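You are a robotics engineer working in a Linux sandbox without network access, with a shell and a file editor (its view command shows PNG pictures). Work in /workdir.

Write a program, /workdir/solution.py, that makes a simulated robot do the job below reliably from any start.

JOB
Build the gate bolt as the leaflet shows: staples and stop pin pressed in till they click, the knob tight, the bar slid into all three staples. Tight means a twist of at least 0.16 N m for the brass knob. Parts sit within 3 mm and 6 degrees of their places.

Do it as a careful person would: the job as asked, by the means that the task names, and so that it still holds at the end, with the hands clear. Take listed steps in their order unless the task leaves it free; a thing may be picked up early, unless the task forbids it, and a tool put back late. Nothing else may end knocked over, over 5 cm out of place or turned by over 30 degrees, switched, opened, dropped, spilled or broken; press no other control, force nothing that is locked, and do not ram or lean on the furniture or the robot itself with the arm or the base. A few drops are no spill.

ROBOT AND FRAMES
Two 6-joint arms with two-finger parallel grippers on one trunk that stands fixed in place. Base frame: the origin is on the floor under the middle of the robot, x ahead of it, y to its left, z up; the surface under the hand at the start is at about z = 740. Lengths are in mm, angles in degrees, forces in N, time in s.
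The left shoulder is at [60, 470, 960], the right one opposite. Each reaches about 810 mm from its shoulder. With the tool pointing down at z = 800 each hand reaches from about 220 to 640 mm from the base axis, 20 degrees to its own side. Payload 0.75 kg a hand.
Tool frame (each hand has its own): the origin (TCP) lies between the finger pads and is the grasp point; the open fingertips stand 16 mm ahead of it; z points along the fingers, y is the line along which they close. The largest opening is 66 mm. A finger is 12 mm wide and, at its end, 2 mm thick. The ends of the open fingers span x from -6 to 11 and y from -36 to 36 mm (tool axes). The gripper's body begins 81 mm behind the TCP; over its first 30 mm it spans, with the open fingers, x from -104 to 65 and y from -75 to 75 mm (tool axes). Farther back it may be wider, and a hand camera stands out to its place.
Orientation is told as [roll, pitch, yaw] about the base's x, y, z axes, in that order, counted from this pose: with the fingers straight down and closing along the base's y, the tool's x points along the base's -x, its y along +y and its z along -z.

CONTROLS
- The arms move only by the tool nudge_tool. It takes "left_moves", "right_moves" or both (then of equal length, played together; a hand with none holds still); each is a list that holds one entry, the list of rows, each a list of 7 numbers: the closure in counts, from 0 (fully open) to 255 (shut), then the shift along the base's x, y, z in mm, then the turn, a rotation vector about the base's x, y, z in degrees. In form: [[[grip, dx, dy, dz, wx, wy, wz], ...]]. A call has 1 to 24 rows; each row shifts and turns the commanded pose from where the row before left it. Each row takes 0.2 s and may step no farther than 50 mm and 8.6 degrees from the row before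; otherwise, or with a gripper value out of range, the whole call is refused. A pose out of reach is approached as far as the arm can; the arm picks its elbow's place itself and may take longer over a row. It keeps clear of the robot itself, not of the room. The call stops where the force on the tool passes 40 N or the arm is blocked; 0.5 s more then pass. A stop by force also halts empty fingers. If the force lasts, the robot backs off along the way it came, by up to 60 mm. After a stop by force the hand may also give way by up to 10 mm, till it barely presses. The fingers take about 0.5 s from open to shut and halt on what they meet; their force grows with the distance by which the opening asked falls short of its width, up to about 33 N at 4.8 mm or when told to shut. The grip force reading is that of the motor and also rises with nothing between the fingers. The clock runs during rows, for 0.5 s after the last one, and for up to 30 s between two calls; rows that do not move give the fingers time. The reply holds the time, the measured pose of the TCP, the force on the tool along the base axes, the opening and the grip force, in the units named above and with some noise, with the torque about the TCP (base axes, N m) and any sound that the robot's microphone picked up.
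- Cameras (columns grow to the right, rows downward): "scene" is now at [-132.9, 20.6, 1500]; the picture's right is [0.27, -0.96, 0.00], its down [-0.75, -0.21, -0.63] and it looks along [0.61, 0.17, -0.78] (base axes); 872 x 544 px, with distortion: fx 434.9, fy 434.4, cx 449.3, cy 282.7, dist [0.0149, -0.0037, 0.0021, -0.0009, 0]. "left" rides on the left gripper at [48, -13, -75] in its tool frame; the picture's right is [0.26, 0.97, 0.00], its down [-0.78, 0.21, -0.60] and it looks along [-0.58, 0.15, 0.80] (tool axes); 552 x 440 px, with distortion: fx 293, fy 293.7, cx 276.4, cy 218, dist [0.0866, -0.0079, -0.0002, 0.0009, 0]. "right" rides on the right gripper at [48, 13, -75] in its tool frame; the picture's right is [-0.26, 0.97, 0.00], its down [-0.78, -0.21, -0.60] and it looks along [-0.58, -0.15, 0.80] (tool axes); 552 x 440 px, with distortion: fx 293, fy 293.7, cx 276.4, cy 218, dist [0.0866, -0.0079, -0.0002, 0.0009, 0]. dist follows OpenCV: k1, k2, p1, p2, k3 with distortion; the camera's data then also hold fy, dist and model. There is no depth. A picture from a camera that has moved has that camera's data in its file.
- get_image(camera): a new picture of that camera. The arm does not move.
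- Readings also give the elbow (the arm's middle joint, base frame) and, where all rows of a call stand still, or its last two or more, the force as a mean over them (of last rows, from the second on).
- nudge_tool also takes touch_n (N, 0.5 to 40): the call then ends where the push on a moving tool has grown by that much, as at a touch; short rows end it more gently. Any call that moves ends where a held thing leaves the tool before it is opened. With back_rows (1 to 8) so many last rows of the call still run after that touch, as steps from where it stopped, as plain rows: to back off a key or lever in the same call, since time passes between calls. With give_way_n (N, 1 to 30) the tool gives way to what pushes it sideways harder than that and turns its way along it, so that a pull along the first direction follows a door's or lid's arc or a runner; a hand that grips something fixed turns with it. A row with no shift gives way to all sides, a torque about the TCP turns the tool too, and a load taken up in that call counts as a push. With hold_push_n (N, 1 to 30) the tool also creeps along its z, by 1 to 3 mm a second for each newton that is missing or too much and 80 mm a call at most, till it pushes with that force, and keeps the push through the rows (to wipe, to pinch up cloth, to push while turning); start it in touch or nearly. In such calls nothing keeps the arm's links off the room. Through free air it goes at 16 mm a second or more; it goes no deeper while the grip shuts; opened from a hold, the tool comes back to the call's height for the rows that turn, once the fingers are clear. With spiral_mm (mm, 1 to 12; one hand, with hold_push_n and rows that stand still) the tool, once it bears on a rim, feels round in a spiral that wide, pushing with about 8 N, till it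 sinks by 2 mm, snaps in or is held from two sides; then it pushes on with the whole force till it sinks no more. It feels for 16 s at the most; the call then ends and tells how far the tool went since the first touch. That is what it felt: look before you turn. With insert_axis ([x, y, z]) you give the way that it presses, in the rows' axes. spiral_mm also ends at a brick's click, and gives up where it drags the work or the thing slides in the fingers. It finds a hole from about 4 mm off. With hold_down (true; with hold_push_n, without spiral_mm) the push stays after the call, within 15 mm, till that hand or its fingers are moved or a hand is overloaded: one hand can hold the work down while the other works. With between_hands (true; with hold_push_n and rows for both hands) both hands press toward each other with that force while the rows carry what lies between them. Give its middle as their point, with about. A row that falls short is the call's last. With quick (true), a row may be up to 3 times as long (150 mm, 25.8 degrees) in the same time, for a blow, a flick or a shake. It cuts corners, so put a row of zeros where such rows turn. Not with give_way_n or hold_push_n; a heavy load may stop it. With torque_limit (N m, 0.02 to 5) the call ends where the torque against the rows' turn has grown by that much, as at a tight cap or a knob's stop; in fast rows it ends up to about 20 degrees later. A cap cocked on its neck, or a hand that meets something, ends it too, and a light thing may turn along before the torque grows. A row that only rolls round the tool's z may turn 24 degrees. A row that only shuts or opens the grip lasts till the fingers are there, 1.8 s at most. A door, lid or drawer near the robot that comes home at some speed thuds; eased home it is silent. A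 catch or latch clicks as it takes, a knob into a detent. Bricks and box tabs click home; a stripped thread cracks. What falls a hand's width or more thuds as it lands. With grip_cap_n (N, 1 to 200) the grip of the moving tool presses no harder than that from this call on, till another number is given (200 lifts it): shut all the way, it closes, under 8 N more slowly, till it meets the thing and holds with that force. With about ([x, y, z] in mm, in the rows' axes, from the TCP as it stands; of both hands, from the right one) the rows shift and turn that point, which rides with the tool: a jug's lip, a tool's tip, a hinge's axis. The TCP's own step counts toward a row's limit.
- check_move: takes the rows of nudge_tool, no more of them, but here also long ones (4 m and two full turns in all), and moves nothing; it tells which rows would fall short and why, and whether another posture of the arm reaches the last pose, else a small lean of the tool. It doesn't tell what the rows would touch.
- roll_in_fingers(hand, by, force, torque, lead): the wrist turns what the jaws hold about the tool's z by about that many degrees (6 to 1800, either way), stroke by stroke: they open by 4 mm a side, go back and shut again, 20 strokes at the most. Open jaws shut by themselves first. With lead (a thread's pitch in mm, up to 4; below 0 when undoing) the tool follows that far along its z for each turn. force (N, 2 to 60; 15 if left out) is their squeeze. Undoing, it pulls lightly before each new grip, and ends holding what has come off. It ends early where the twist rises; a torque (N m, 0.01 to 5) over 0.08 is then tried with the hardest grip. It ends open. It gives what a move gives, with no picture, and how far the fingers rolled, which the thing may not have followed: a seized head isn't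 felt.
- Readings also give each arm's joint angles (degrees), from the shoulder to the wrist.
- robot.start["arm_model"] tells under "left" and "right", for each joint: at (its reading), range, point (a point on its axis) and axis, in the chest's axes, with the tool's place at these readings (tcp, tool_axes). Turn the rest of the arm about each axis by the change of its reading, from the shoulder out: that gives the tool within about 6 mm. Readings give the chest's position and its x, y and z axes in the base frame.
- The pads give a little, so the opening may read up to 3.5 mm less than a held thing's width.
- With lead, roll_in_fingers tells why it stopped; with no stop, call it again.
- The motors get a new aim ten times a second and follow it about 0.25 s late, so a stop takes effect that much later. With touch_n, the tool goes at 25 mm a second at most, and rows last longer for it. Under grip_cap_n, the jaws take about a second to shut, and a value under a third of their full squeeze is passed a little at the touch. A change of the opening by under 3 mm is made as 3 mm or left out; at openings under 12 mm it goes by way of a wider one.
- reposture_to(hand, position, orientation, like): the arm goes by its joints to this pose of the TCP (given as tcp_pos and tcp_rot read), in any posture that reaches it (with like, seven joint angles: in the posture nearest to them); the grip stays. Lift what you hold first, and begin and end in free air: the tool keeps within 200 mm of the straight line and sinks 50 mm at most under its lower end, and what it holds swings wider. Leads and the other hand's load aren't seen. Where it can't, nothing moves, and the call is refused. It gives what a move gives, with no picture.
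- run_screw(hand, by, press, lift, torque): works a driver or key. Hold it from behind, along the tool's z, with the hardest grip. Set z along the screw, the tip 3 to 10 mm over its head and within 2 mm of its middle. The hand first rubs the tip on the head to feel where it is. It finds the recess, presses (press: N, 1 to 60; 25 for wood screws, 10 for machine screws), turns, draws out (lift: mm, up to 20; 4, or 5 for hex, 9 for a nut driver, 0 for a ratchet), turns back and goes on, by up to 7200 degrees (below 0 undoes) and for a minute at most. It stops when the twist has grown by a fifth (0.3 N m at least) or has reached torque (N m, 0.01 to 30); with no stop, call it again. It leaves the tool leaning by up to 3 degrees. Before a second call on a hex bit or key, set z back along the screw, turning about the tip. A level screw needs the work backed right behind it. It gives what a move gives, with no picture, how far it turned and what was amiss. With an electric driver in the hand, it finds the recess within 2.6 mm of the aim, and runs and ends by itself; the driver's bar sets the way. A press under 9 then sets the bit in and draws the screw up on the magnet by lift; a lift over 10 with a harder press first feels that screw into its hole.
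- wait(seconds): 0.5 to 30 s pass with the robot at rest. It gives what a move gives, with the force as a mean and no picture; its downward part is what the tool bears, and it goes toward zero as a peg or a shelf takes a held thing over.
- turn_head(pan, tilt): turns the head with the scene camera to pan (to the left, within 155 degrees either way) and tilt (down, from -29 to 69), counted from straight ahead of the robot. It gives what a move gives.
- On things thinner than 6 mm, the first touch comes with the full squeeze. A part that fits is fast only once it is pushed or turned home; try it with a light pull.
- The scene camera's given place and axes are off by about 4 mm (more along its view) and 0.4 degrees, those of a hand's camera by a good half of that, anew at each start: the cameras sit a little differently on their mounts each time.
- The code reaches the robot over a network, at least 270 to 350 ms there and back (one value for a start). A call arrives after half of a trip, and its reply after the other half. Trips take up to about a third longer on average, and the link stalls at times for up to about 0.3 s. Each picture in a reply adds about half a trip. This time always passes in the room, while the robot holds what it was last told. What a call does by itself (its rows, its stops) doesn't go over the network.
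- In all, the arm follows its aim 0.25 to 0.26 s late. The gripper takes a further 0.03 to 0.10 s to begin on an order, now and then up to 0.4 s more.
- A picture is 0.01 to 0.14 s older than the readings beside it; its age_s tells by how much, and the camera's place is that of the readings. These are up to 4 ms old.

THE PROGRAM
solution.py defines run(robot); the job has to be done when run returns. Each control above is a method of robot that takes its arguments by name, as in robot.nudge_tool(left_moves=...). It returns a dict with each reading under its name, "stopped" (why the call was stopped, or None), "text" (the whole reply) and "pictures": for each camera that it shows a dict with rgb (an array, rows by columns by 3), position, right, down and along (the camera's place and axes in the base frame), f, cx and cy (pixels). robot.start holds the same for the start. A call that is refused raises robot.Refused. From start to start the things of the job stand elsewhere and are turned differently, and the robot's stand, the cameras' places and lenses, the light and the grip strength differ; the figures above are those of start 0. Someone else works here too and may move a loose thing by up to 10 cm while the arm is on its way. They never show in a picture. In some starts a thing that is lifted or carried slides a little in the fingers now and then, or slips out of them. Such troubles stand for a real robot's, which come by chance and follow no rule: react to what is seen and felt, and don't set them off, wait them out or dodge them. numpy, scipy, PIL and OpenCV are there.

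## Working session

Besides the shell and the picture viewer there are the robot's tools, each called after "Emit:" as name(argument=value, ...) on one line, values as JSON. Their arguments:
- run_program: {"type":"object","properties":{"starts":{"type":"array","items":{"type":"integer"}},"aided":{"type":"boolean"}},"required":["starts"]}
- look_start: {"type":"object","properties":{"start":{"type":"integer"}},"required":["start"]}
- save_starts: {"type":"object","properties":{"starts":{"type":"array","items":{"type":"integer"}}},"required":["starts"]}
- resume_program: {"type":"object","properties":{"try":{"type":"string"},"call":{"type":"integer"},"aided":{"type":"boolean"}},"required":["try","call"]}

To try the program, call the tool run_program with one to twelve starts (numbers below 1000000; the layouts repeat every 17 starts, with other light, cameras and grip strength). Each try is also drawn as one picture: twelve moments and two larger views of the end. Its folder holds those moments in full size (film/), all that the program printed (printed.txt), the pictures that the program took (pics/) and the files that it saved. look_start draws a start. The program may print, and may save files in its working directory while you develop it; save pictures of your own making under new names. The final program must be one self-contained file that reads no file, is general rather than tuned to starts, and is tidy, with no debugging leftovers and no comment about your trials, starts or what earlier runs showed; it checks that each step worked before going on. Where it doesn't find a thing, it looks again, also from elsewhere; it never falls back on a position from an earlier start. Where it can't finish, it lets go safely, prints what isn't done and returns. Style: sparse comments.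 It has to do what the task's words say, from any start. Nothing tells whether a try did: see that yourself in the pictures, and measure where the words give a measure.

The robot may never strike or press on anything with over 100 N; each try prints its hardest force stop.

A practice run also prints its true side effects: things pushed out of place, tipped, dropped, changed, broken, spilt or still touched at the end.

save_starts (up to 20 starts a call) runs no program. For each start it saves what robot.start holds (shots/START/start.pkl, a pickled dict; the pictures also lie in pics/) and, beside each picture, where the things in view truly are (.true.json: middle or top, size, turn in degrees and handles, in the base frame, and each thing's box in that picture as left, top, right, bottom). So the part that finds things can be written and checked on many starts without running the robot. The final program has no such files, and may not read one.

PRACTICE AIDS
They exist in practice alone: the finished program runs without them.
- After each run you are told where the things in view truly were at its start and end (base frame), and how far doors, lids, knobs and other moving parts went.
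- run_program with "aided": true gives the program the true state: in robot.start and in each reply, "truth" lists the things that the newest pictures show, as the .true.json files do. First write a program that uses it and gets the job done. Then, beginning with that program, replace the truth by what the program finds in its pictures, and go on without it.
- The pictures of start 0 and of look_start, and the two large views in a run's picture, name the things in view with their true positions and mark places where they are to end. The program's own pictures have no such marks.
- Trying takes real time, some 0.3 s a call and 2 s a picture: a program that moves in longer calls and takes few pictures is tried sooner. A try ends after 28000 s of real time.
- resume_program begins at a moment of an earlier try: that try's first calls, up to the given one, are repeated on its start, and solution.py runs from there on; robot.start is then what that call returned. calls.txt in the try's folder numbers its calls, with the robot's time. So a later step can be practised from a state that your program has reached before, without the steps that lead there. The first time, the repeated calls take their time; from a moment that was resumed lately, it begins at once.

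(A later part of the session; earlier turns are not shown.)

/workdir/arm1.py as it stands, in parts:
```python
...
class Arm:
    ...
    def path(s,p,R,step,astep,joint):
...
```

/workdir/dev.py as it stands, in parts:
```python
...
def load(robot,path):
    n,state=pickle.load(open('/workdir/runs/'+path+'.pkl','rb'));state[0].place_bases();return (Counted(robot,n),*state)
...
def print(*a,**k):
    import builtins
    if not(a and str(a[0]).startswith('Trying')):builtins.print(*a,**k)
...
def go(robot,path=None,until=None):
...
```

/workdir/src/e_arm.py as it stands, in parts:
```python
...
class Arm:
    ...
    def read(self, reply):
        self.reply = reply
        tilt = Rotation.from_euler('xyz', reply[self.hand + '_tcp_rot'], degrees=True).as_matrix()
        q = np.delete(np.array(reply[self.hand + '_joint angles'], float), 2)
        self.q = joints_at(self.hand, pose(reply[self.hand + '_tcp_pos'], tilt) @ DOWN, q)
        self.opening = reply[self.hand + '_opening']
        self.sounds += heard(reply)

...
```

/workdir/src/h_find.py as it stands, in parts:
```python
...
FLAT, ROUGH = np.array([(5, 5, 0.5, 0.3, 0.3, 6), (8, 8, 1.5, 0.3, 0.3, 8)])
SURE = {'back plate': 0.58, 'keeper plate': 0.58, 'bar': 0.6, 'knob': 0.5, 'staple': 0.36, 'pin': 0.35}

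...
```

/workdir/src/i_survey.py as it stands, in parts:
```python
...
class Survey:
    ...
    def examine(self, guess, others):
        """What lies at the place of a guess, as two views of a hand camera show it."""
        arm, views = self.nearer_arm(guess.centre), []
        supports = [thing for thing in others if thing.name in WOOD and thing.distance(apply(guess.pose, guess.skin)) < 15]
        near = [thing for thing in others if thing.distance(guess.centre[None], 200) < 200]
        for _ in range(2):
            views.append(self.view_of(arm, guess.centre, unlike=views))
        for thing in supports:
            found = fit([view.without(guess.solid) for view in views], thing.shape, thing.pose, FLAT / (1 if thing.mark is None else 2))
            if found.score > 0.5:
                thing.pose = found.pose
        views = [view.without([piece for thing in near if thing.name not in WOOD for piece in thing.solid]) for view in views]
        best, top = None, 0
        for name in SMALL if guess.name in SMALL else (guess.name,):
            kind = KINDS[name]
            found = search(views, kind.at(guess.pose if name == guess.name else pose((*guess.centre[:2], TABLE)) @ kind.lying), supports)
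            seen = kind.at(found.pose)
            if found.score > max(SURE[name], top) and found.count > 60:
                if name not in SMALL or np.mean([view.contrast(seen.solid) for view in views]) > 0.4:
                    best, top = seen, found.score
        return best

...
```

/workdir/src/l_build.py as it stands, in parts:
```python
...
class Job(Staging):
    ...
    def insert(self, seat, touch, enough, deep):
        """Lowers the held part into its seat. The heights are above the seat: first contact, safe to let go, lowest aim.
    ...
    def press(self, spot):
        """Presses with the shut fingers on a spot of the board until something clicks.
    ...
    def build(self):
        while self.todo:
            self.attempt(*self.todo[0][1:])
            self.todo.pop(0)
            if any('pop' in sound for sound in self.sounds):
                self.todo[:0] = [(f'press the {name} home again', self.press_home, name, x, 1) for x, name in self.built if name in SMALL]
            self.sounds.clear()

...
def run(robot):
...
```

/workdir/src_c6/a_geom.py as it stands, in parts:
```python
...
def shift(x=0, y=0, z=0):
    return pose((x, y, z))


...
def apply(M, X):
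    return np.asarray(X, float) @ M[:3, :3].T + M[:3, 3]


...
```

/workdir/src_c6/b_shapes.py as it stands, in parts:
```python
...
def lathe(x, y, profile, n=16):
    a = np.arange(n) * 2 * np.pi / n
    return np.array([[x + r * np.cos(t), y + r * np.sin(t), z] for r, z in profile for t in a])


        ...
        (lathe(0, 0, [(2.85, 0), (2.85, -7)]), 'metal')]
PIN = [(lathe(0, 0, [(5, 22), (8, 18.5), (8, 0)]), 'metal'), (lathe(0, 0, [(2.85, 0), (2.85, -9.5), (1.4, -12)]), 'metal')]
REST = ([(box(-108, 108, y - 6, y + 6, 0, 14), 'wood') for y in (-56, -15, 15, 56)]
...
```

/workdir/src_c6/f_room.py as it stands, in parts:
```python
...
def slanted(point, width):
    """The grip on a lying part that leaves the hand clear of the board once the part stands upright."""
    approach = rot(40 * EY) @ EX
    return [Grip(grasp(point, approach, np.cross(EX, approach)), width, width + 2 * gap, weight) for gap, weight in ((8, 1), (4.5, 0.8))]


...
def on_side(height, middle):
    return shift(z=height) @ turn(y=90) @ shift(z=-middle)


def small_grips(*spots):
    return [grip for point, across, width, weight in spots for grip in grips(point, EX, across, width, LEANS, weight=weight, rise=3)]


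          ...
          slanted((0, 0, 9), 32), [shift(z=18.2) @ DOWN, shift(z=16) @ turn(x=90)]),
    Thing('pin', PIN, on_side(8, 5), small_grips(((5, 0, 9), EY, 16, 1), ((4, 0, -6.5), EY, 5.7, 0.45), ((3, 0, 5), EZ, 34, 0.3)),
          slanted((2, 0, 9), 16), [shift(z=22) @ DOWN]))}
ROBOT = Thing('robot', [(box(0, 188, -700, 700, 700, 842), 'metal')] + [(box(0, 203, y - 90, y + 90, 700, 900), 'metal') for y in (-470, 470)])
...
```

```bash
cd /workdir && cat src/l_build.py
```

```text
TWIST = 0.24


class Job(Staging):
    def __init__(self, robot):
        super().__init__(robot)
        self.todo, self.built, self.troubled = list(self.steps()), {}, False

    def over(self, seat, height):
        return shift(z=height) @ self.board.pose @ seat @ inv(self.builder.hold)

    def sight(self):
        arm = self.builder
        view = arm.look()
        self.see_hold(arm, view)
        self.see_board(view.without(placed(arm.part.shape, view.tool @ arm.hold), 4))

    def insert(self, seat, touch, enough, deep):
        """Lowers the held part into its seat. The heights are above the seat: first contact, safe to let go, lowest aim.
        The camera judges depth least well, so further tries go nearer and farther."""
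        arm = self.builder
        arm.travel(self.over(seat, touch + 28), self.things)
        for offset in (0, 1.6, -1.6, 0, 3.2, -3.2):
            arm.settle(self.over(seat, touch + 10), 2, 3)
            self.sight()
            point = apply(arm.hold, (0, 0, arm.part.lo[:, 2].min()))
            ray = (apply(arm.tool, point) - apply(arm.tool, MOUNT[arm.hand][:3, 3])) * [1, 1, 0]
            aside = pose(offset * ray / norm(ray))
            arm.settle(aside @ self.over(seat, touch + 3), 0.7, 1.5, point)
            if deep + arm.lower(aside @ self.over(seat, deep), point) < enough:
                return
            arm.rise(10)
        raise Trouble(f'the {arm.part.name} does not go in')

    def build_in(self, part, seat):
        """Counts a part as belonging to the board from now on."""
        self.things.remove(part)
        self.built[seat[0, 3], part.name] = part, seat
        self.reshape_board()

    def reshape_board(self):
        self.board.reshape(BOARD + [piece for part, seat in self.built.values() for piece in placed(part.shape, seat)])

    def put_in(self, part, seats, heights):
        seat = self.fetch(part, seats, seats)
        if seat is None:
            return self.seat_of(part, seats)
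        self.insert(seat, *heights)
        self.release(self.builder)
        self.builder.rise(25, 15)
        return seat

    def lay_plate(self, name, x):
        part = self.named(name)[0]
        seat = self.put_in(part, [shift(x) @ turn(z=yaw) for yaw in (0, 180)], (8.6, 1.5, 0))
        self.locate(part)
        if self.seat_of(part, [seat, seat @ turn(z=180)]) is None:
            raise Trouble(f'the {name} does not lie on its pegs')
        self.build_in(part, seat)

    def stand_in(self, name, seats, heights):
        effort = lambda part: (norm(part.centre - shoulder(self.builder.hand)) + 300 * (not self.plan_mount(part, self.seatings(part, seats)))
                               - 1000 * (self.seat_of(part, seats) is not None))
        part = min(self.named(name), key=effort)
        self.build_in(part, self.put_in(part, seats, heights))

    def fit_staple(self, x):
        if (x, 'staple') not in self.built:
            self.stand_in('staple', [shift(x, 0, 5) @ turn(z=yaw) for yaw in (0, 180)], (16, 12, 7))
        self.press_home('staple', x)

    def fit_pin(self):
        if (PIN_X, 'pin') not in self.built:
            self.stand_in('pin', [shift(PIN_X) @ turn(z=yaw) for yaw in range(0, 360, 15)], (12, 8, 4))
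        self.press_home('pin', PIN_X)

    def press(self, spot):
        """Presses with the shut fingers on a spot of the board until something clicks.
        Returns how high above the spot they then are, and whether it did click."""
        arm, top = self.builder, apply(self.board.pose, spot)
        options = [(grasp(top - rot(across * tilt) @ np.cross(EZ, across) * 4 * np.sign(tilt), rot(across * tilt) @ -EZ, across), 1 - abs(tilt) / 50)
                   for across in (rot(a * EZ) @ EX for a in range(0, 360, 30)) for tilt in (0, 8, -8, 16, -16, 24, -24, 32, -32)]
        choice = best_of(options, lambda o: o[1] * min(arm.ease(o[0]), 18) / (1 + norm(arm.solve(o[0]) - arm.q) / 2000) if arm.ease(o[0]) > 0 else 0,
                         lambda o: o[1] * leeway(shift(z=6) @ o[0], 0, self.things))
        if choice is None:
            raise Trouble('there is no room to press')
        point, relative = apply(inv(choice[0]), top), inv(self.board.pose) @ choice[0]
        self.use(arm).open_to(0)
        arm.travel(shift(z=40) @ choice[0], self.things)
        self.see_board(arm.look())
        G = self.board.pose @ relative
        arm.settle(shift(z=12) @ G, 1.0, 2, point)
        arm.lower(shift(z=1.5) @ G, point)
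        free, before = arm.bias, len(self.sounds)
        for force in (7, 13, 19, 25):
            aim = arm.trim(shift(z=-arm.miss(G, point)[2]) @ G, point, np.array([2, 2, 1, 3, 3, 3])) + arm.lean(-force * EZ, point)
            if arm.send([(arm.aim + aim) / 2, aim], still=4) or self.sounds[before:] or arm.miss(G, point)[2] > 4:
                break
        above = -arm.miss(G, point)[2]
        arm.relax(free)
        arm.rise(30)
        return above, any('snap' in sound or 'click' in sound for sound in self.sounds[before:])

    def press_home(self, name, x, tries=3):
        """A part that does not click may be home already; then its height tells."""
        part, seat = self.built[x, name]
        for n in range(4):
            above, clicked = self.press(apply(seat, (0, 0, part.hi[:, 2].max())))
            if clicked or (n + 1 >= tries and -3 < above < 1.2):
                return
        if above < 0:
            self.lost.append(part.at(self.board.pose @ self.built.pop((x, name))[1]))
            self.reshape_board()
        raise Trouble(f'the {name} does not click home')

    def start_bar(self):
        """Guides the bar's nose through the first staple."""
        arm, bar = self.builder, self.named('bar')[0]
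        at = lambda x, height=0.6: self.over(shift(x, 0, 11), height)
        if self.fetch(bar, [shift(-163, 0, 11)], [shift(x, 0, 11) for x in range(-150, 50, 3)]) is None:
            return
        arm.travel(at(-163, 40), self.things)
        arm.settle(at(-163, 14), 1.5, 2.5)
        self.sight()
        nose = apply(arm.hold, (90, 0, 0))
        arm.settle(at(-163, 3.6), 0.8, 1.0, nose)
        arm.settle(at(-163, 0.9), 0.7, 0.7, nose)
        try:
            for x in np.linspace(-163, -80, 8)[1:]:
                arm.follow(arm.line(at(x), 4))
        finally:
            self.release(arm)
        arm.rise(40)
        self.see_bar(bar, BAR[1:2])

    def see_bar(self, bar, feature):
        """Measures by its bore or its knob how far the bar is slid in."""
        x, views = (inv(self.board.pose) @ bar.pose)[0, 3], []
        for _ in range(2):
            views.append(self.view_of(self.builder, apply(bar.pose, (BORE_X, 0, 6)), unlike=views))
        self.see_board(*[view.without(placed(BAR + feature, bar.pose), 3) for view in views])
        B = self.board.pose
        A = adjoint(pose(r=B[:3, :3]))
        doubt = A @ np.diag([4, 0.8, 0.1, 0.1, 0.1, 0.1]) ** 2 @ A.T
        found = max((fit(views, feature, B @ shift(x + d, 0, 11), doubt, (7, 5, 3, 2)) for d in (0, 5, -5, 10, -10)), key=lambda f: f.score)
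        if found.score < 0.45:
            raise Trouble('the bar is not where it was put')
        bar.pose = found.pose
        return (inv(B) @ bar.pose)[0, 3]

    def slide(self, bar, stroke):
        """Pushes the bar at one end with the shut fingers, so that it finds its own way through the staples."""
        arm, way = self.builder, self.board.pose[:3, 0] * np.sign(stroke)
        end = apply(bar.pose, (-95 * np.sign(stroke), 0, -1.5))
        options = []
        for sign, tilt in itertools.product((1, -1), range(-16, 33, 8)):
            across = np.cross(EZ, way)
            G = grasp(end, rot(-across * tilt) @ -EZ, across * sign)
            lead = ((apply(G, PUSHER) - end) @ way).max()
            options.append((pose(-way * (lead + 5)) @ G, 1 - abs(tilt - 10) / 60))
        ends = lambda G: (G, pose(way * (abs(stroke) + 5)) @ G)
        choice = best_of(options, lambda o: o[1] * min(arm.ease(*ends(o[0])), 14),
                         lambda o: o[1] * (8 + min(leeway(G, 0, self.besides(bar)) for G in ends(o[0]))))
        if choice is None:
            raise Trouble('the bar is out of reach')
        G = choice[0]
        arm.open_to(0)
        arm.travel(shift(z=30) @ G, self.things)
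        self.reach_down(arm, G)
        free = arm.bias
        bar.pose = pose(way * (arm.shove(G, way, abs(stroke) + 5) - 5)) @ bar.pose
        arm.bias = free
        arm.follow(arm.line(pose(-5 * way) @ arm.tool))
        arm.rise(30)

    def slide_home(self, feature):
        bar, extra, last = self.named('bar')[0], 0, 0
        for n in range(7):
            stroke = BAR_X - self.see_bar(bar, feature)
            if abs(stroke) < 1.2 + 0.15 * n:
                return
            extra, last = min(extra + abs(stroke) / 2, 2) if stroke * last > 0 else 0, stroke
            self.slide(bar, stroke + extra * np.sign(stroke))
        raise Trouble('the bar does not slide home')

    def bore(self):
        return inv(self.board.pose) @ self.named('bar')[0].pose @ shift(BORE_X, 0, 6)

    def set_knob(self):
        knob = self.named('knob')[0]
        self.put_in(knob, [self.bore() @ turn(z=yaw) for yaw in range(0, 360, 15)], (7, 6.3, 3))
        if self.see_knob(knob) > 8.5:
            raise Trouble('the knob is not in the bore')

    def see_knob(self, knob):
        """Measures how high the knob stands in the bore."""
        seat, views = self.board.pose @ self.bore(), []
        for _ in range(2):
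            views.append(self.view_of(self.builder, apply(seat, (0, 0, 20)), unlike=views))
        found = max((fit(views, KNOB, seat @ shift(z=z), [2.5, 2.5, 3, 3, 3, 0.1]) for z in (0, 5)), key=lambda found: found.score)
        off = untwist(inv(seat) @ found.pose)
        if found.score < 0.5 or norm(off[:2]) > 6 or norm(off[3:5]) > 12:
            raise Trouble('the knob does not stand in the bore')
        knob.pose = found.pose
        return off[2]

    def twist_reading(self):
        return self.builder.reply[self.builder.hand + '_moment'][2]

    def tighten(self):
        """Screws the knob in from above, a wrist's turn at a time."""
        arm, knob, frictions = self.builder, self.named('knob')[0], []
        spin, middle = SIDE[arm.hand] * np.eye(6)[5], np.zeros(3)
        seat = (self.board.pose @ self.bore())[2, 3]
        for _ in range(14):
            G = pose(apply(knob.pose, (0, 0, 17.5)) + TIP[2] * EZ, DOWN[:3, :3])
            if arm.ease(G @ turn(z=-arm.solve(G) @ spin)) < 0:
                raise Trouble('the knob is out of reach')
            G = G @ turn(z=-158 - arm.solve(G) @ spin)
            arm.open_to(44)
            if norm(arm.miss(G, middle)[:3]) > 8:
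                arm.travel(shift(z=30) @ G, self.things)
            else:
                arm.follow(arm.sweep(arm.q - (158 + arm.q @ spin) * spin))
            arm.settle(G, 0.7, 1.2, middle)
            arm.send([arm.aim + 3 * spin], still=3)
            frictions.append(self.twist_reading())
            arm.open_to(0)
            if not 21 < arm.opening < 29:
                raise Trouble('the grip on the knob failed')
            start, twist_ = arm.q @ spin, self.turn_knob(spin, np.median(frictions))
            knob.pose = shift(z=max(seat - knob.pose[2, 3], (start - arm.q @ spin) / 360)) @ knob.pose
            if twist_ > 0.19:
                break
        else:
            raise Trouble('the knob does not get tight')
        arm.open_to(44)
        arm.rise(40)
        if self.see_knob(knob) > 2.5:
            raise Trouble('the knob is stuck above the bar')

    def turn_knob(self, spin, friction):
        """One stroke, in small steps once the knob resists. Returns the greatest twist that it bore."""
        arm, peak, small = self.builder, 0, 0
        while arm.aim @ spin < 155 and peak < TWIST:
            if small:
                arm.send([arm.aim + 1.5 * spin], still=4)
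                small -= 1
                peak = max(peak, self.twist_reading() - friction)
            else:
                stopped = arm.send([arm.aim + a * spin for a in np.arange(4, min(80, 160 - arm.aim @ spin), 4)], torque_limit=0.1)
                small = 14 * bool(stopped or self.twist_reading() - friction > 0.08)
            if arm.opening < 21:
                raise Trouble('the knob has left the fingers')
            if small == 1 and peak > 0.19:
                break
        return peak

    def attempt(self, step, *args):
        for _ in range(6):
            try:
                if self.troubled:
                    self.recover()
                return step(*args)
            except (Trouble, self.robot.Refused) as trouble:
                print(f'Trying again, as {trouble}.')
                self.troubled = True
        raise Trouble('it went wrong too often')

    def recover(self):
        for arm in self.arms:
            self.let_go(arm)
        if self.board and self.board.mark is not None:
            self.review()
            self.seek()
        self.troubled = False

    def steps(self):
        yield 'find the board', self.survey
        yield 'find the parts', self.seek
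        yield 'choose an arm', self.choose_builder
        yield 'bring the board within reach', self.bring_board
        yield 'lay the back plate on its pegs', self.lay_plate, 'back plate', -10
        yield 'lay the keeper plate on its pegs', self.lay_plate, 'keeper plate', 102
        for n, x in enumerate(STAPLE_X, 1):
            yield f'press staple {n} in', self.fit_staple, x
        yield 'start the bar', self.start_bar
        yield 'slide the bar in', self.slide_home, BAR[1:2]
        yield 'set the knob', self.set_knob
        yield 'tighten the knob', self.tighten
        yield 'bring the bar back to its place', self.slide_home, placed(KNOB, shift(BORE_X, 0, 6))
        yield 'press the stop pin in', self.fit_pin

    def build(self):
        while self.todo:
            self.attempt(*self.todo[0][1:])
            self.todo.pop(0)
            if any('pop' in sound for sound in self.sounds):
                self.todo[:0] = [(f'press the {name} home again', self.press_home, name, x, 1) for x, name in self.built if name in SMALL]
            self.sounds.clear()

    def withdraw(self):
        for arm in self.arms:
            try:
                self.let_go(arm)
                self.park(arm)
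            except (Trouble, self.robot.Refused) as trouble:
                print(f'The {arm.hand} hand is not parked, as {trouble}.')


def run(robot):
    job = Job(robot)
    try:
        job.build()
        print('The gate bolt is built.')
    except Trouble as trouble:
        print(f'Giving up, as {trouble}. Not done:', ', '.join(step[0] for step in job.todo) + '.')
    finally:
        job.withdraw()
```

```bash
cd /workdir && cat dev.py smoke.py L; cat solution.py
```

```text
import sys,pickle,glob,time,json,os
for _f in sorted(glob.glob('/workdir/src/*.py')): exec(compile(open(_f).read(),_f,'exec'))
np.set_printoptions(precision=2,suppress=True,linewidth=170)
def log(*a):
    with open('log.txt','a') as f: print(*a,file=f)
def draw(v,shape,z=2,im=None,col=(0,0,255),M=np.eye(4)):
    if im is None:im=cv2.resize((255*(v.rgb[:,:,::-1]/255)**.75).astype(np.uint8),None,fx=z,fy=z,interpolation=cv2.INTER_CUBIC)
    for u in v.outline(shape,M)[1]:cv2.circle(im,tuple(np.round(((u+.5)*z-.5)*8).astype(int)),5,col,-1,cv2.LINE_AA,3)
    return im
def cut(im,uv,z,w,h=None):
    h=h or w;return cv2.getRectSubPix(im,(w,h),(float(uv[0]*z),float(uv[1]*z)))
def sheet(ims,cols,out='/workdir/v/a.png'):
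    ims=list(ims)
    H=max(i.shape[0] for i in ims);W=max(i.shape[1] for i in ims)
    ims=[np.pad(i,((0,H-i.shape[0]),(0,W-i.shape[1]),(0,0))) for i in ims]
    while len(ims)%cols:ims.append(np.zeros_like(ims[0]))
    cv2.imwrite(out,np.vstack([np.hstack(ims[k:k+cols]) for k in range(0,len(ims),cols)]))
def pack(v):
    return dict(rgb=v.rgb,position=v.told[:3,3],right=v.told[:3,0],down=v.told[:3,1],along=v.told[:3,2],f=v.K[0,0],fy=v.K[1,1],cx=v.K[0,2],cy=v.K[1,2],dist=v.dist,extra={k:getattr(v,k) for k in ('camera','state','eye','opening','tool','hidden') if hasattr(v,k)})
def unpack(p):
    v=View(p);v.__dict__.update(p.get('extra',{}));return v
def roughmask(v):
    m=((v.maps['steel']>.6)&(v.maps['light']<np.percentile(v.maps['light'],2)+1.1)).astype(np.uint8);t=np.zeros_like(m)
    for poly in ([(0,110),(180,110),(180,170),(20,440),(0,440)],[(320,195),(335,162),(380,165),(552,260),(552,440),(380,440)]):
        p=np.array(poly)
        if v.camera=='right':p=p*[-1,1]+[552,0]
        cv2.fillPoly(t,[p],1)
    v.hidden=cv2.dilate(m&t,np.ones((7,7),np.uint8));return v
class Counted:
    def __init__(s,r,n=0):s.r=r;s.n=n;s.start=r.start;s.Refused=r.Refused
    def __getattr__(s,k):
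        if k.startswith('__') or k in('r','truth','last'):raise AttributeError(k)
        f=getattr(s.r,k)
        def g(**a):
            s.n+=1;r=f(**a);s.last=r
            if isinstance(r,dict) and r.get('truth'):s.truth=r['truth']
            return r
        return g
    def __getstate__(s):return {'n':s.n}
    def __setstate__(s,d):s.__dict__.update(d)

KIND={'oak show board':BOARD,'back plate':BACK,'keeper plate':KEEPER,'slide bar':BAR,'guide staple':STAPLE,'brass knob':KNOB,'stop pin':PIN,'plate rest':REST,'staple rack':RACK}
NAME={'oak show board':'board','back plate':'back plate','keeper plate':'keeper plate','slide bar':'bar','guide staple':'staple','brass knob':'knob','stop pin':'pin','plate rest':'rest','staple rack':'rack'}
def from_truth(t):
    n=t['name'];c=np.array(t['centre'],float);Z=turn(z=t['yaw'])
    if n=='leaflet':return None
    if n in('guide staple','brass knob','stop pin'):M=pose(c)@Z@turn(y=90)@shift(z={'g':-1.1,'b':-12.8,'s':-5}[n[0]])
    elif n=='oak show board':M=pose([c[0],c[1],768])@Z
    elif n=='slide bar':M=pose(c)@Z
    else:M=pose(c)@Z@shift(z=-t['size'][2]/2)
    return KINDS[NAME[n]].at(M)
def snap(a,name):
    v=a.look();pickle.dump(pack(v),open(f'view_{name}.pkl','wb'));return v
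def show(a,tag=''):
    r=a.reply;h=a.hand
    log(tag,'tip',apply(a.tool,TIP),'F',np.array(r[h+'_wrist_force']),'M',np.array(r[h+'_moment']),'o',a.opening,'g',r[h+'_grasp_force'],'t',r['t'],'stop',r['stopped'])
def save(name,robot,*state):pickle.dump((robot.n,state),open(f'ck_{name}.pkl','wb'));log('ck',name,robot.n)
def tru(robot,name):
    return [(t['centre'],t['yaw'],t['tilt'],t['foot_top_z']) for t in robot.truth if name in t['name']]
def film(a,name,shapes=()):
    v=snap(a,name);im=draw(v,[],2)
    for s in shapes:im=draw(v,s,2,im)
    cv2.imwrite(f'f_{name}.png',im);return v

def best(a,cands):
    return max(cands,key=lambda c:min(a.ease(c[0]),25)-c[1])[0]
def sound(a):
    t=[l for l in a.reply['text'].split('\n') if not l.startswith(('left','right','chest','head','t:'))]
    if t:log('   TEXT',t)
def load(robot,path):
    n,state=pickle.load(open('/workdir/runs/'+path+'.pkl','rb'));state[0].place_bases();return (Counted(robot,n),*state)
def resume_arm(robot,h,cal):
    a=Arm(robot,h,cal);a.grip=int(np.clip(255*(1-a.opening/65.9),0,255)) if robot.start[h+'_grasp_force']<10 else 255;return a

# ---- tracing
import traceback
_fit=fit;TR={'job_step':'','n':0,'depth':0,'fits':[],'job':None}
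def fit(views,shape,guess,spread,reaches=NEAR,start=None):
    f=_fit(views,shape,guess,spread,reaches,start);TR['fits'].append((views,shape,guess,f));TR['fits']=TR['fits'][-200:];return f
def brief(x):
    if isinstance(x,Arm):return x.hand
    if isinstance(x,Thing):return x.name+str(np.round(x.centre).astype(int))
    if isinstance(x,Grip):return f'grip(z{np.round(x.pose[:3,2],2)},o{x.opening:.0f},w{x.weight:.2f})'
    if isinstance(x,np.ndarray) and x.shape==(4,4):return f'@{np.round(x[:3,3],1)}'
    if isinstance(x,np.ndarray):return str(np.round(x,1)) if x.size<8 else '[..]'
    if isinstance(x,list) and len(x)>4:return ''
    if isinstance(x,(tuple,list)):return '('+','.join(map(brief,x[:4]))+')'
    if isinstance(x,(float,np.floating)):return f'{x:.2f}'
    if isinstance(x,(int,str,bool,np.bool_)) or x is None:return str(x)
    return type(x).__name__
def traced(cls,name,pics=False,after=None):
    if not hasattr(cls,name):return
    f=getattr(cls,name)
    def g(self,*a,**k):
        n0=self.robot.n;ind='  '*TR['depth'];t0=time.process_time()
        if pics:TR['fits']=[]
        if name=='see_board' and TR['depth']>0 and not pics:return f(self,*a,**k)
        if name in HEAD:log(f'{ind}{n0} > {name}',*map(brief,a))
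        TR['depth']+=1;r=None
        try:
            r=f(self,*a,**k);return r
        except Trouble as e:
            r='!! '+str(e);raise
        finally:
            TR['depth']-=1;dt=time.process_time()-t0
            if self.robot.n>n0 or name not in('park','open_to'):log(f'{ind}{n0}-{self.robot.n} {name}',*([] if name in HEAD else map(brief,a)),'=>',brief(r),after(self,a,k) if after else '',f'cpu{dt:.1f}' if dt>1.5 else '')
            if pics and TR['fits']:
                by={}
                for x in TR['fits']:
                    key=(len(x[1]),id(x[0][0].rgb))
                    if key not in by or x[3].score>=by[key][3].score:by[key]=x
                ims={}
                for vs,sh,gs,ft in by.values():
                    log(f'{ind}    fit[{len(sh)}]x{len(TR["fits"])} s={ft.score:.2f} n={ft.count} d=',np.r_[ft.pose[:3,3]-gs[:3,3],rotvec(ft.pose[:3,:3]@gs[:3,:3].T)].round(1))
                    for v in vs:ims[id(v.rgb)]=draw(v,sh,1.5,ims.get(id(v.rgb)),M=ft.pose)
                for j,im in enumerate(ims.values()):cv2.imwrite(f'f{self.robot.n:04d}_{name}{j}.jpg',im)
                pickle.dump([([pack(v) for v in vs],sh,gs,ft.pose) for vs,sh,gs,ft in by.values()],open(f'v{self.robot.n:04d}_{name}.pkl','wb'))
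    setattr(cls,name,g)
HEAD=('pick','move','fetch','insert','press','put_down','pull','slide','recover','seek','make_room','tighten','let_go')
for _n in HEAD+('plan_move','park','turn_knob','choose_builder','calibrate'):traced(Job,_n)
for _n in('examine','confirm','sight','see_bar','see_knob','sight_mark','review'):traced(Job,_n,True)
_sb=Job.see_board
def _sb2(job,*v):
    B=job.board.pose;_sb(job,*v);log('  '*TR['depth'],'see_board s=%.2f'%TR['fits'][-1][3].score,untwist(inv(B)@job.board.pose).round(1))
Job.see_board=_sb2
def _miss(a,ar,k):
    pt=k.get('point',next((x for x in ar[1:] if isinstance(x,np.ndarray)),TIP));return f"miss {a.miss(ar[0],pt).round(1)} F{a.reply[a.hand+'_wrist_force']}"
traced(Arm,'settle',after=_miss);traced(Arm,'lower',after=_miss);traced(Arm,'travel',after=lambda a,ar,k:f'q{a.q.round(0)} t{a.reply["t"]}')
traced(Arm,'shove');traced(Arm,'open_to',after=lambda a,ar,k:f'o={a.opening}')
_read=Arm.read
def _r(a,reply):
    n=len(a.sounds);_read(a,reply)
    if a.sounds[n:] or reply.get('stopped'):log('      ***',a.robot.n,a.sounds[n:],reply.get('stopped'))
Arm.read=_r
def keep(job,name):
    pickle.dump(job,open(f'ck_{name}.pkl','wb'));log('=== ck',name,job.robot.n)
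def restore(robot,path):
    job=pickle.load(open('/workdir/runs/'+path+'.pkl','rb'));job.robot.__init__(robot,job.robot.n)
    for t in job.things+job.lost+[a.part for a in(job.left,job.right) if a.part]:
        if t.name in KINDS and t.name not in WOOD:t.__dict__.update(KINDS[t.name].at(t.pose).__dict__)
    job.things=[ROBOT if t.name=='robot' else t for t in job.things]
    return job
def truth(job,*names):
    job.robot.get_image(camera='scene')
    log('TRUTH',[(t['name'],t['centre'],t['yaw'],t['tilt'],t['foot_top_z']) for t in job.robot.truth if any(n in t['name'] for n in names)])
def one(job,name):return min((t for t in job.things if t.name==name),key=lambda t:-t.centre[1])
_send=Arm.send
def _s(a,aims,*ar,**k):
    r=_send(a,aims,*ar,**k)
    if TR['job_step']=='tighten_the_knob' and a.grip==255:log('         tw',a.robot.n,'q6 %.1f aim %.1f'%(a.q[5],a.aim[5]),a.reply[a.hand+'_moment'],a.reply[a.hand+'_wrist_force'],a.opening)
    if TR.get('verbose') or abs(a.aim-a.q).max()>7:log('       send',a.robot.n,len(aims),'aim',a.aim.round(1),'q',a.q.round(1),'raw',a.reply[a.hand+'_joint angles'],[l for l in a.reply['text'].split('\n') if not l.startswith(('left_','right_','chest','head','t:'))])
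    return r
Arm.send=_s
def resync(a):
    q=a.q.copy();r=a.reply;h=a.hand
    a.read(a.robot.reposture_to(hand=h,position=r[h+'_tcp_pos'],orientation=r[h+'_tcp_rot'],like=r[h+'_joint angles']));a.aim=q;a.bias=a.aim-a.q;log('resync',a.bias)
def retry(job,f,n=3):
    for k in range(n):
        try:return f()
        except Trouble as e:
            log('TROUBLE',e)
            if k==n-1:raise
            for a in(job.left,job.right):
                if a.part:
                    if a.opening>3:raise
                    job.things.append(a.part);a.part=None
                if a.tip[2]<830:a.open_to(40);a.rise(40)

class Enough(Exception):pass
_attempt=Job.attempt
def _att(job,step,*a):
    name=TR['job_step']=job.todo[0][0].replace(' ','_');log('\n#####',name,job.robot.n,'t',job.builder.reply['t'],'real',round(time.time()-TR.setdefault('t0',time.time())),'cpu',round(time.process_time()));keep(job,name)
    def st(*a):
        try:return step(*a)
        except Trouble as e:
            log('TROUBLE',job.robot.n,name,e);TR['troubles']=TR.get('troubles',0)+1
            if TR['troubles']>TR.get('patience',7) or job.robot.n>1700:raise Enough(str(e))
            raise
    return _attempt(job,st,*a)
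Job.attempt=_att
def print(*a,**k):
    import builtins
    if not(a and str(a[0]).startswith('Trying')):builtins.print(*a,**k)
def final(job):
    r=job.robot.get_image(camera='scene')
    if r.get('truth'):
        b=[t for t in r['truth'] if 'board' in t['name']][0];B=pose((*b['centre'][:2],768),(0,0,b['yaw']))
        log('FINAL',[(NAME.get(t['name']),apply(inv(B),t['centre']).round(1).tolist(),t['tilt']) for t in r['truth'] if NAME.get(t['name']) not in(None,)+WOOD])
def go(robot,path=None,until=None):
    job=restore(robot,path) if path else Job(Counted(robot))
    if path:
        steps=list(job.steps());job.todo=[([s for s in steps if s[0]==t[0]]+[t])[0] for t in job.todo]
    if until:job.todo=job.todo[:[s[0] for s in job.todo].index(until)+1]
    try:job.build();print('BUILT');log('BUILT')
    except (Trouble,Enough) as e:print('GAVE UP',job.todo[0][0],e);log('GAVE UP',e)
    except Exception:log(traceback.format_exc());print('CRASH',traceback.format_exc()[-300:])
    keep(job,'end');job.withdraw();final(job);return job
import os,pickle,runpy,sys,shutil
os.makedirs('/tmp/smoke',exist_ok=True);os.chdir('/tmp/smoke')
if os.path.exists('log.txt'):os.remove('log.txt')
class Done(BaseException):pass
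class R:
    start=pickle.load(open('/workdir/shots/3/start.pkl','rb'));n=0
    class Refused(Exception):pass
    def __getattr__(s,k):
        def f(**a):
            R.n+=1
            if R.n>6:raise Done
            return dict(R.start,stopped=None)
        return f
try:runpy.run_path('/workdir/solution.py')['run'](R())
except Done:print('smoke ok',R.n)
#!/bin/bash
# L run [grep -v pattern]
cat /workdir/runs/$1*/log.txt | grep -Ev "park .* None|${2:-zzzz}" | sed 's/(board[^)]*) //; s/=> None//; s/  */ /2g' | cut -c1-${W:-170}
import sys;sys.path.insert(0,'/workdir')
from dev import *
def run(robot):go(robot)
```

```bash
cd /workdir && python3 - <<'E'
import json,glob
for s in (0,3,5,9):
    f=glob.glob(f'shots/{s}/pics/*scene*.true.json')[0]
    d=json.load(open(f))
    ts=d if isinstance(d,list) else d.get('things',d)
    for t in ts:
        if 'pin' in t['name'] or 'knob' in t['name']:print(s,{k:v for k,v in t.items() if k!='box'})
E
grep -n "tw " runs/038_start3/log.txt | head -80
```

```text
0 {'name': 'brass knob', 'centre': [302.0, -158.0, 753.0], 'size': [27.0, 27.0, 40.0], 'yaw': -145.0, 'tilt': 90, 'foot_top_z': [740.0, 767.0]}
0 {'name': 'stop pin', 'centre': [343.0, -347.0, 748.0], 'size': [16.0, 16.0, 34.0], 'yaw': -60.0, 'tilt': 90, 'foot_top_z': [740.0, 756.0]}
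3 {'name': 'brass knob', 'centre': [304.0, 4.0, 753.0], 'size': [27.0, 27.0, 40.0], 'yaw': -123.0, 'tilt': 90, 'foot_top_z': [740.0, 767.0]}
3 {'name': 'stop pin', 'centre': [403.0, -235.0, 748.0], 'size': [16.0, 16.0, 34.0], 'yaw': -90.0, 'tilt': 90, 'foot_top_z': [740.0, 756.0]}
5 {'name': 'brass knob', 'centre': [304.0, -191.0, 753.0], 'size': [27.0, 27.0, 40.0], 'yaw': -82.0, 'tilt': 90, 'foot_top_z': [740.0, 767.0]}
5 {'name': 'stop pin', 'centre': [435.0, -180.0, 748.0], 'size': [16.0, 16.0, 34.0], 'yaw': 162.0, 'tilt': 90, 'foot_top_z': [740.0, 756.0]}
9 {'name': 'brass knob', 'centre': [384.0, -266.0, 753.0], 'size': [27.0, 27.0, 40.0], 'yaw': 119.0, 'tilt': 90, 'foot_top_z': [740.0, 767.0]}
9 {'name': 'stop pin', 'centre': [462.0, -213.0, 748.0], 'size': [16.0, 16.0, 34.0], 'yaw': -77.0, 'tilt': 90, 'foot_top_z': [740.0, 756.0]}
```

```bash
cd /workdir && W=170 ./L 038_start4 'open_to|travel|send' | sed -n '/tighten_the_knob/,$p' | head -150
```

```text
##### tighten_the_knob 584 t 1277.3 real 531 cpu 50
=== ck tighten_the_knob 584
584 > tighten
  588-593 settle @[478.1 155.2 824.1] 0.70 1.20 [0. 0. 0.] 5 => False miss [-0. -0.5 -0.4 -0.1 0.2 -0. ] F[2.9, -1.7, -2.1] 
  595-600 turn_knob [-0. -0. -0. -0. -0. -1.] 0.12 => 0 
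  604-607 settle @[478.1 155.2 823.2] 0.70 1.20 [0. 0. 0.] 5 => True miss [-0. 0.1 -1.1 0.1 -0.2 -0.1] F[7.1, -5.5, -0.4] 
  609-614 turn_knob [-0. -0. -0. -0. -0. -1.] 0.12 => 0 
  618-623 settle @[478.1 155.2 822.4] 0.70 1.20 [0. 0. 0.] 5 => False miss [-1. -0.4 -0.6 -0.4 0.2 -0. ] F[3.8, -1.2, -2.2] 
  625-630 turn_knob [-0. -0. -0. -0. -0. -1.] 0.12 => 0 
  634-639 settle @[478.1 155.2 821.5] 0.70 1.20 [0. 0. 0.] 5 => False miss [ 1. -1.1 -0.4 -0.1 -0.2 -0. ] F[-5.0, 3.7, -1.1] 
  641-659 turn_knob [-0. -0. -0. -0. -0. -1.] 0.11 => 0.07 
  663-668 settle @[478.1 155.2 820.6] 0.70 1.20 [0. 0. 0.] 5 => False miss [-0.2 -0.6 -0.5 -0.1 -0.2 0.1] F[1.8, -0.7, -0.1] 
  670-675 turn_knob [-0. -0. -0. -0. -0. -1.] 0.10 => 0 
  679-681 settle @[478.1 155.2 819.8] 0.70 1.20 [0. 0. 0.] 5 => True miss [ 0. -0.1 0.5 0.2 -0.1 -0. ] F[3.3, -2.5, -1.9] 
  683-688 turn_knob [-0. -0. -0. -0. -0. -1.] 0.10 => 0 
  692-697 settle @[478.1 155.2 818.9] 0.70 1.20 [0. 0. 0.] 5 => False miss [ 0.2 -0.1 0.2 -0. -0.2 -0. ] F[3.5, -3.1, -1.5] 
      *** 703 [] stopped in row 18 (left hand): the torque grew by the amount asked; the commanded pose is now the measured one
  699-705 turn_knob [-0. -0. -0. -0. -0. -1.] 0.10 => 0.25 
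  707-712 see_knob knob[478 155 797] => -0.56 
      fit[4]x2 s=0.85 n=100 d= [ 0.1 -1.1 -5.6 -0.1 0.2 0. ]
584-712 tighten cpu2.0

##### bring_the_bar_back_to_its_place 712 t 1670.9 real 794 cpu 52
=== ck bring_the_bar_back_to_its_place 712
712-716 see_bar bar[477 137 779] (([..],brass),([..],brass),([..],brass),([..],metal)) => 22.38 
    fit[47]x6 s=0.88 n=332 d= [-0.4 -0.4 0.4 -0. 0. 0.1]
    fit[4]x6 s=0.93 n=61 d= [-0.3 -5.8 -0. -0. -0. 0. ]
716 > slide bar[477 137 779] -2.08
  719-722 settle @[473.7 35.6 804.5] 1.50 3 => True miss [ 0.5 0.3 -2.9 0.3 0.1 0.1] F[-2.0, 1.7, -1.8] 
  722-723 settle @[473.7 35.6 792.5] 1.20 1.00 => True miss [ 0.3 -0.6 -0.3 -0.1 0. 0.1] F[-4.1, 4.4, -0.9] 
  723-725 shove @[473.7 35.6 792.5] [0. 1. 0.] 7.08 => 6.61 
716-727 slide 
727-732 see_bar bar[477 138 779] (([..],brass),([..],brass),([..],brass),([..],metal)) => 22.31 
    fit[47]x6 s=0.94 n=287 d= [-0.1 0.6 -0.1 0. -0. -0.1]
    fit[4]x6 s=0.93 n=59 d= [-0.3 -1.5 -0. -0. -0. 0. ]
732 > slide bar[477 138 779] -2.01
  734-735 settle @[473.2 36.2 804.4] 1.50 3 => True miss [-1.1 -0.2 0.7 0. -0.1 -0.3] F[-3.6, 3.5, -0.4] 
  735-738 settle @[473.2 36.2 792.4] 1.20 1.00 => True miss [-0.8 -0.6 -0.7 -0.2 0.4 0.1] F[-4.7, 3.4, -1.3] 
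  738-741 shove @[473.2 36.2 792.4] [0. 1. 0.] 7.01 => 7.19 
732-743 slide 
743-748 see_bar bar[477 138 779] (([..],brass),([..],brass),([..],brass),([..],metal)) => 21.86 
    fit[47]x6 s=0.88 n=286 d= [ 0.1 -0.1 -0. 0. -0. -0. ]
    fit[4]x6 s=0.86 n=59 d= [ 0.1 8.3 -0. -0. 0. 0. ]
748 > slide bar[477 138 779] -1.56
  750-751 settle @[473.4 36.6 804.4] 1.50 3 => True miss [-1.4 -0.5 -0.7 0.1 0.3 0.1] F[-7.3, 8.3, -0.1] 
  751-755 settle @[473.4 36.6 792.4] 1.20 1.00 => False miss [ 1.4 -0.9 1.5 -0.1 -0.4 0.2] F[0.7, -0.6, -1.1] 
  755-758 shove @[473.4 36.6 792.4] [0. 1. 0.] 6.56 => 6.27 
748-760 slide 
760-765 see_bar bar[477 138 779] (([..],brass),([..],brass),([..],brass),([..],metal)) => 21.91 
    fit[47]x6 s=0.86 n=285 d= [ 0.1 0. -0.1 0. -0. 0. ]
    fit[4]x6 s=0.86 n=57 d= [-0.1 3.7 -0. -0. -0. 0. ]
765 > slide bar[477 138 779] -1.61
  767-770 settle @[473.6 36.6 804.3] 1.50 3 => True miss [-1.1 0.4 1. 0.5 -0.1 -0. ] F[2.0, -4.3, -1.1] 
  770-773 settle @[473.6 36.6 792.3] 1.20 1.00 => True miss [-1. 0.3 0.4 0.2 0.2 -0. ] F[1.3, -0.8, -2.3] 
  773-779 shove @[473.6 36.6 792.3] [0. 1. 0.] 6.61 => 6.76 
765-781 slide 
781-786 see_bar bar[477 139 779] (([..],brass),([..],brass),([..],brass),([..],metal)) => 21.03 
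    fit[47]x6 s=0.91 n=287 d= [ 0.2 0. 0.1 -0. -0. -0. ]
    fit[4]x6 s=0.86 n=58 d= [-0.1 4.1 -0. -0. 0. 0. ]

##### press_the_stop_pin_in 786 t 1818.9 real 849 cpu 56
=== ck press_the_stop_pin_in 786
786 > fetch pin[268 19 748] 
  786-790 examine pin[268 19 748] => pin[268 19 748] 
      fit[5]x22 s=0.33 n=142 d= [ 1.6 -0.1 -0.6 -0.1 -0. 0.1]
      fit[2]x22 s=0.49 n=101 d= [ -1.4 1. 0.3 0. -0. -20.6]
  790 > move pin[268 19 748] (grip(z[ 0.77 0. -0.64],o32,w1.00),grip(z[ 0.77 0. -0.64],o25,w0.80))
    790-790 plan_move pin[268 19 748] (grip(z[ 0.77 0. -0.64],o32,w1.00),grip(z[ 0.77 0. -0.64],o25,w0.80)) () => (left,grip(z[1. 0. 0.],o32,w1.00),@[-5. 0. 8.],@[295. 88
    790 > pick left pin[268 19 748] grip(z[1. 0. 0.],o32,w1.00) @[-5. 0. 8.]
      793-793 confirm View pin[267 19 748] 
          fit[2]x1 s=0.52 n=74 d= [-0.7 -0.4 -0.1 -0. 0. -1.4]
      793-795 settle @[274.4 19.2 769.4] 1.50 3 => True miss [ 0.4 0.3 -0.8 0. -0.2 0.2] F[-0.1, -0.2, -0.3] 
      795-796 settle @[274.4 19.2 759.4] 1.00 0.70 => True miss [-0.5 -0.8 0.6 0. 0.2 -0.1] F[-2.1, 5.9, -0.1] 
    790-798 pick 
    798 > put_down left @[295. 88. 740.]
      799-800 settle @[299. 95. 763.6] 2 => True miss [-0.1 -1.1 0.4 -0.1 -0. 0.5] F[1.9, -1.2, -2.4] 
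      800-804 lower @[299. 95. 758.6] => 0.03 miss [-0.2 0.1 -0.1 0.2 -0. -0.2] F[0.7, -0.3, 1.4] 
    798-806 put_down 
  790-806 move => True cpu3.4
  806-811 examine pin[295 88 748] => pin[300 86 748] 
      fit[5]x22 s=0.32 n=134 d= [ 0.8 -0.2 -0.7 0.1 0.1 -2.8]
      fit[2]x22 s=0.63 n=98 d= [ 1.4 -2.3 -0.4 -0. -0. 24.2]
  811 > pick left pin[300 86 748] grip(z[ 0.77 0. -0.64],o32,w1.00) @[-5. 0. 8.]
    814-814 confirm View pin[300 86 748] 
        fit[2]x1 s=0.59 n=60 d= [-0.2 0.2 -0.1 -0. -0. 0.7]
    814-815 settle @[308.3 101.2 765.7] 1.50 3 => True miss [-0.6 -0.8 0.6 -0.5 0.3 -0.2] F[2.2, -2.1, -1.9] 
    815-818 settle @[308.3 101.2 755.7] 1.00 0.70 => True miss [-0.6 -0.7 0.2 -0.2 0.2 0. ] F[0.7, -1.1, 1.8] 
  811-820 pick 
786-820 fetch => @[-125. 0. 0.] cpu5.8
820 > insert @[-125. 0. 0.] 12 8 4
  822-823 settle @[482.2 293. 813.3] 2 3 => True miss [-0.9 0.4 -0.9 0.3 0.3 -0.2] F[0.0, 0.0, -0.9] 
  823-824 sight 
      fit[2]x2 s=0.64 n=53 d= [ 0.1 -1.8 0.8 -2.1 0. -0. ]
      fit[47]x2 s=0.98 n=145 d= [-0. 0.1 -0.2 -0. -0. 0.1]
  824-826 settle @[482. 294.1 805.6] 0.70 1.50 [19.7 0.1 29.7] => True miss [-0.3 0.1 -0.3 0.1 -0.1 -0.1] F[0.6, -0.4, -0.9] 
  826-838 lower @[482. 294.1 794.6] [19.7 0.1 29.7] => 0.40 miss [-0.2 1.5 -0.7 -0.5 -0.4 -0.4] F[-0.1, 0.1, 0.5] 
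820-838 insert 
840 > press [481.8 285.1 791.6]
  842-844 settle @[478.8 283.3 817.8] 1.20 2 [ 3.5 -0. 16.2] => True miss [-1. -0.5 0.1 -0.2 0.3 0.1] F[-0.4, 0.2, 0.0] 
  844-853 lower @[478.8 283.3 807.8] [ 3.5 -0. 16.2] => 1.10 miss [-1. -0.4 -1.3 0.1 0. 0. ] F[-2.0, 1.1, 2.4] 
      *** 858 ['heard: snap'] None
840-860 press => (786.22,True) 
BUILT
=== ck end 860
860 > let_go left
860-862 let_go 
864 > let_go right
864-865 let_go 
FINAL [('back plate', [-10.0, 0.5, 2.0], 0), ('keeper plate', [102.1, 1.3, 2.0], 0), ('bar', [21.0, 0.1, 11.0], 0), ('staple', [35.1, -0.2, 6.0], 0), ('staple', [-55.1, 0
```

```bash
cd /workdir && cp -r src src_c7 && python3 - <<'E'
import re
def sub(f,a,b,n=1):
    s=open('src/'+f).read();assert s.count(a)>=1,(f,a);open('src/'+f,'w').write(s.replace(a,b) if n==0 else s.replace(a,b,n))
sub('b_shapes.py',"PIN = [(lathe(0, 0, [(5, 22), (8, 18.5), (8, 0)]), 'metal'), (lathe(0, 0, [(2.85, 0), (2.85, -9.5), (1.4, -12)]), 'metal')]",
"PIN = [(lathe(0, 0, [(1.5, 19.7), (4.6, 18.2), (7.5, 15.5), (7.5, 0)]), 'metal'),\n       (lathe(0, 0, [(2.85, 0), (2.85, -11.5), (1.45, -13.8)]), 'metal')]")
sub('f_room.py',"""on_side(8, 5), small_grips(((5, 0, 9), EY, 16, 1), ((4, 0, -6.5), EY, 5.7, 0.45), ((3, 0, 5), EZ, 34, 0.3)),
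          slanted((2, 0, 9), 16), [shift(z=22) @ DOWN]))}""","""on_side(8, 3), small_grips(((5, 0, 8), EY, 15.5, 1), ((4, 0, -7), EY, 5.7, 0.45), ((3, 0, 3), EZ, 34, 0.3)),
          slanted((2, 0, 7), 15.5)))}""")
sub('h_find.py',"'pin': 0.35}","'pin': 0.48}")
sub('i_survey.py',"if found.score > max(SURE[name], top) and found.count > 60:","if found.score > SURE[name] and found.count > 60 and found.score * found.count ** 0.5 > top:")
sub('i_survey.py',"best, top = seen, found.score\n","best, top = seen, found.score * found.count ** 0.5\n")
sub('l_build.py',"TWIST = 0.24","TWIST = 0.28")
sub('l_build.py',"(12, 8, 4))","(14, 9.5, 5))")
sub('l_build.py',"def press(self, spot):","def press(self, spot, hardest):")
sub('l_build.py',"for force in (7, 13, 19, 25):","for force in range(7, hardest + 1, 6):")
sub('l_build.py',"self.press(apply(seat, (0, 0, part.hi[:, 2].max())))","self.press(apply(seat, (0, 0, part.hi[:, 2].max())), 37 if name == 'pin' else 25 + 3 * n)")
E
cat > build.sh <<'E'
#!/bin/bash
# build.sh dev | final
cd /workdir
if [ "$1" = dev ]; then printf "import sys;sys.path.insert(0,'/workdir')\nfrom dev import *\ndef run(robot):go(robot$2)\n" > solution.py
else cat src/*.py > solution.py; fi
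python3 smoke.py
E
chmod +x build.sh; ./build.sh dev
```

```text
smoke ok 7
```

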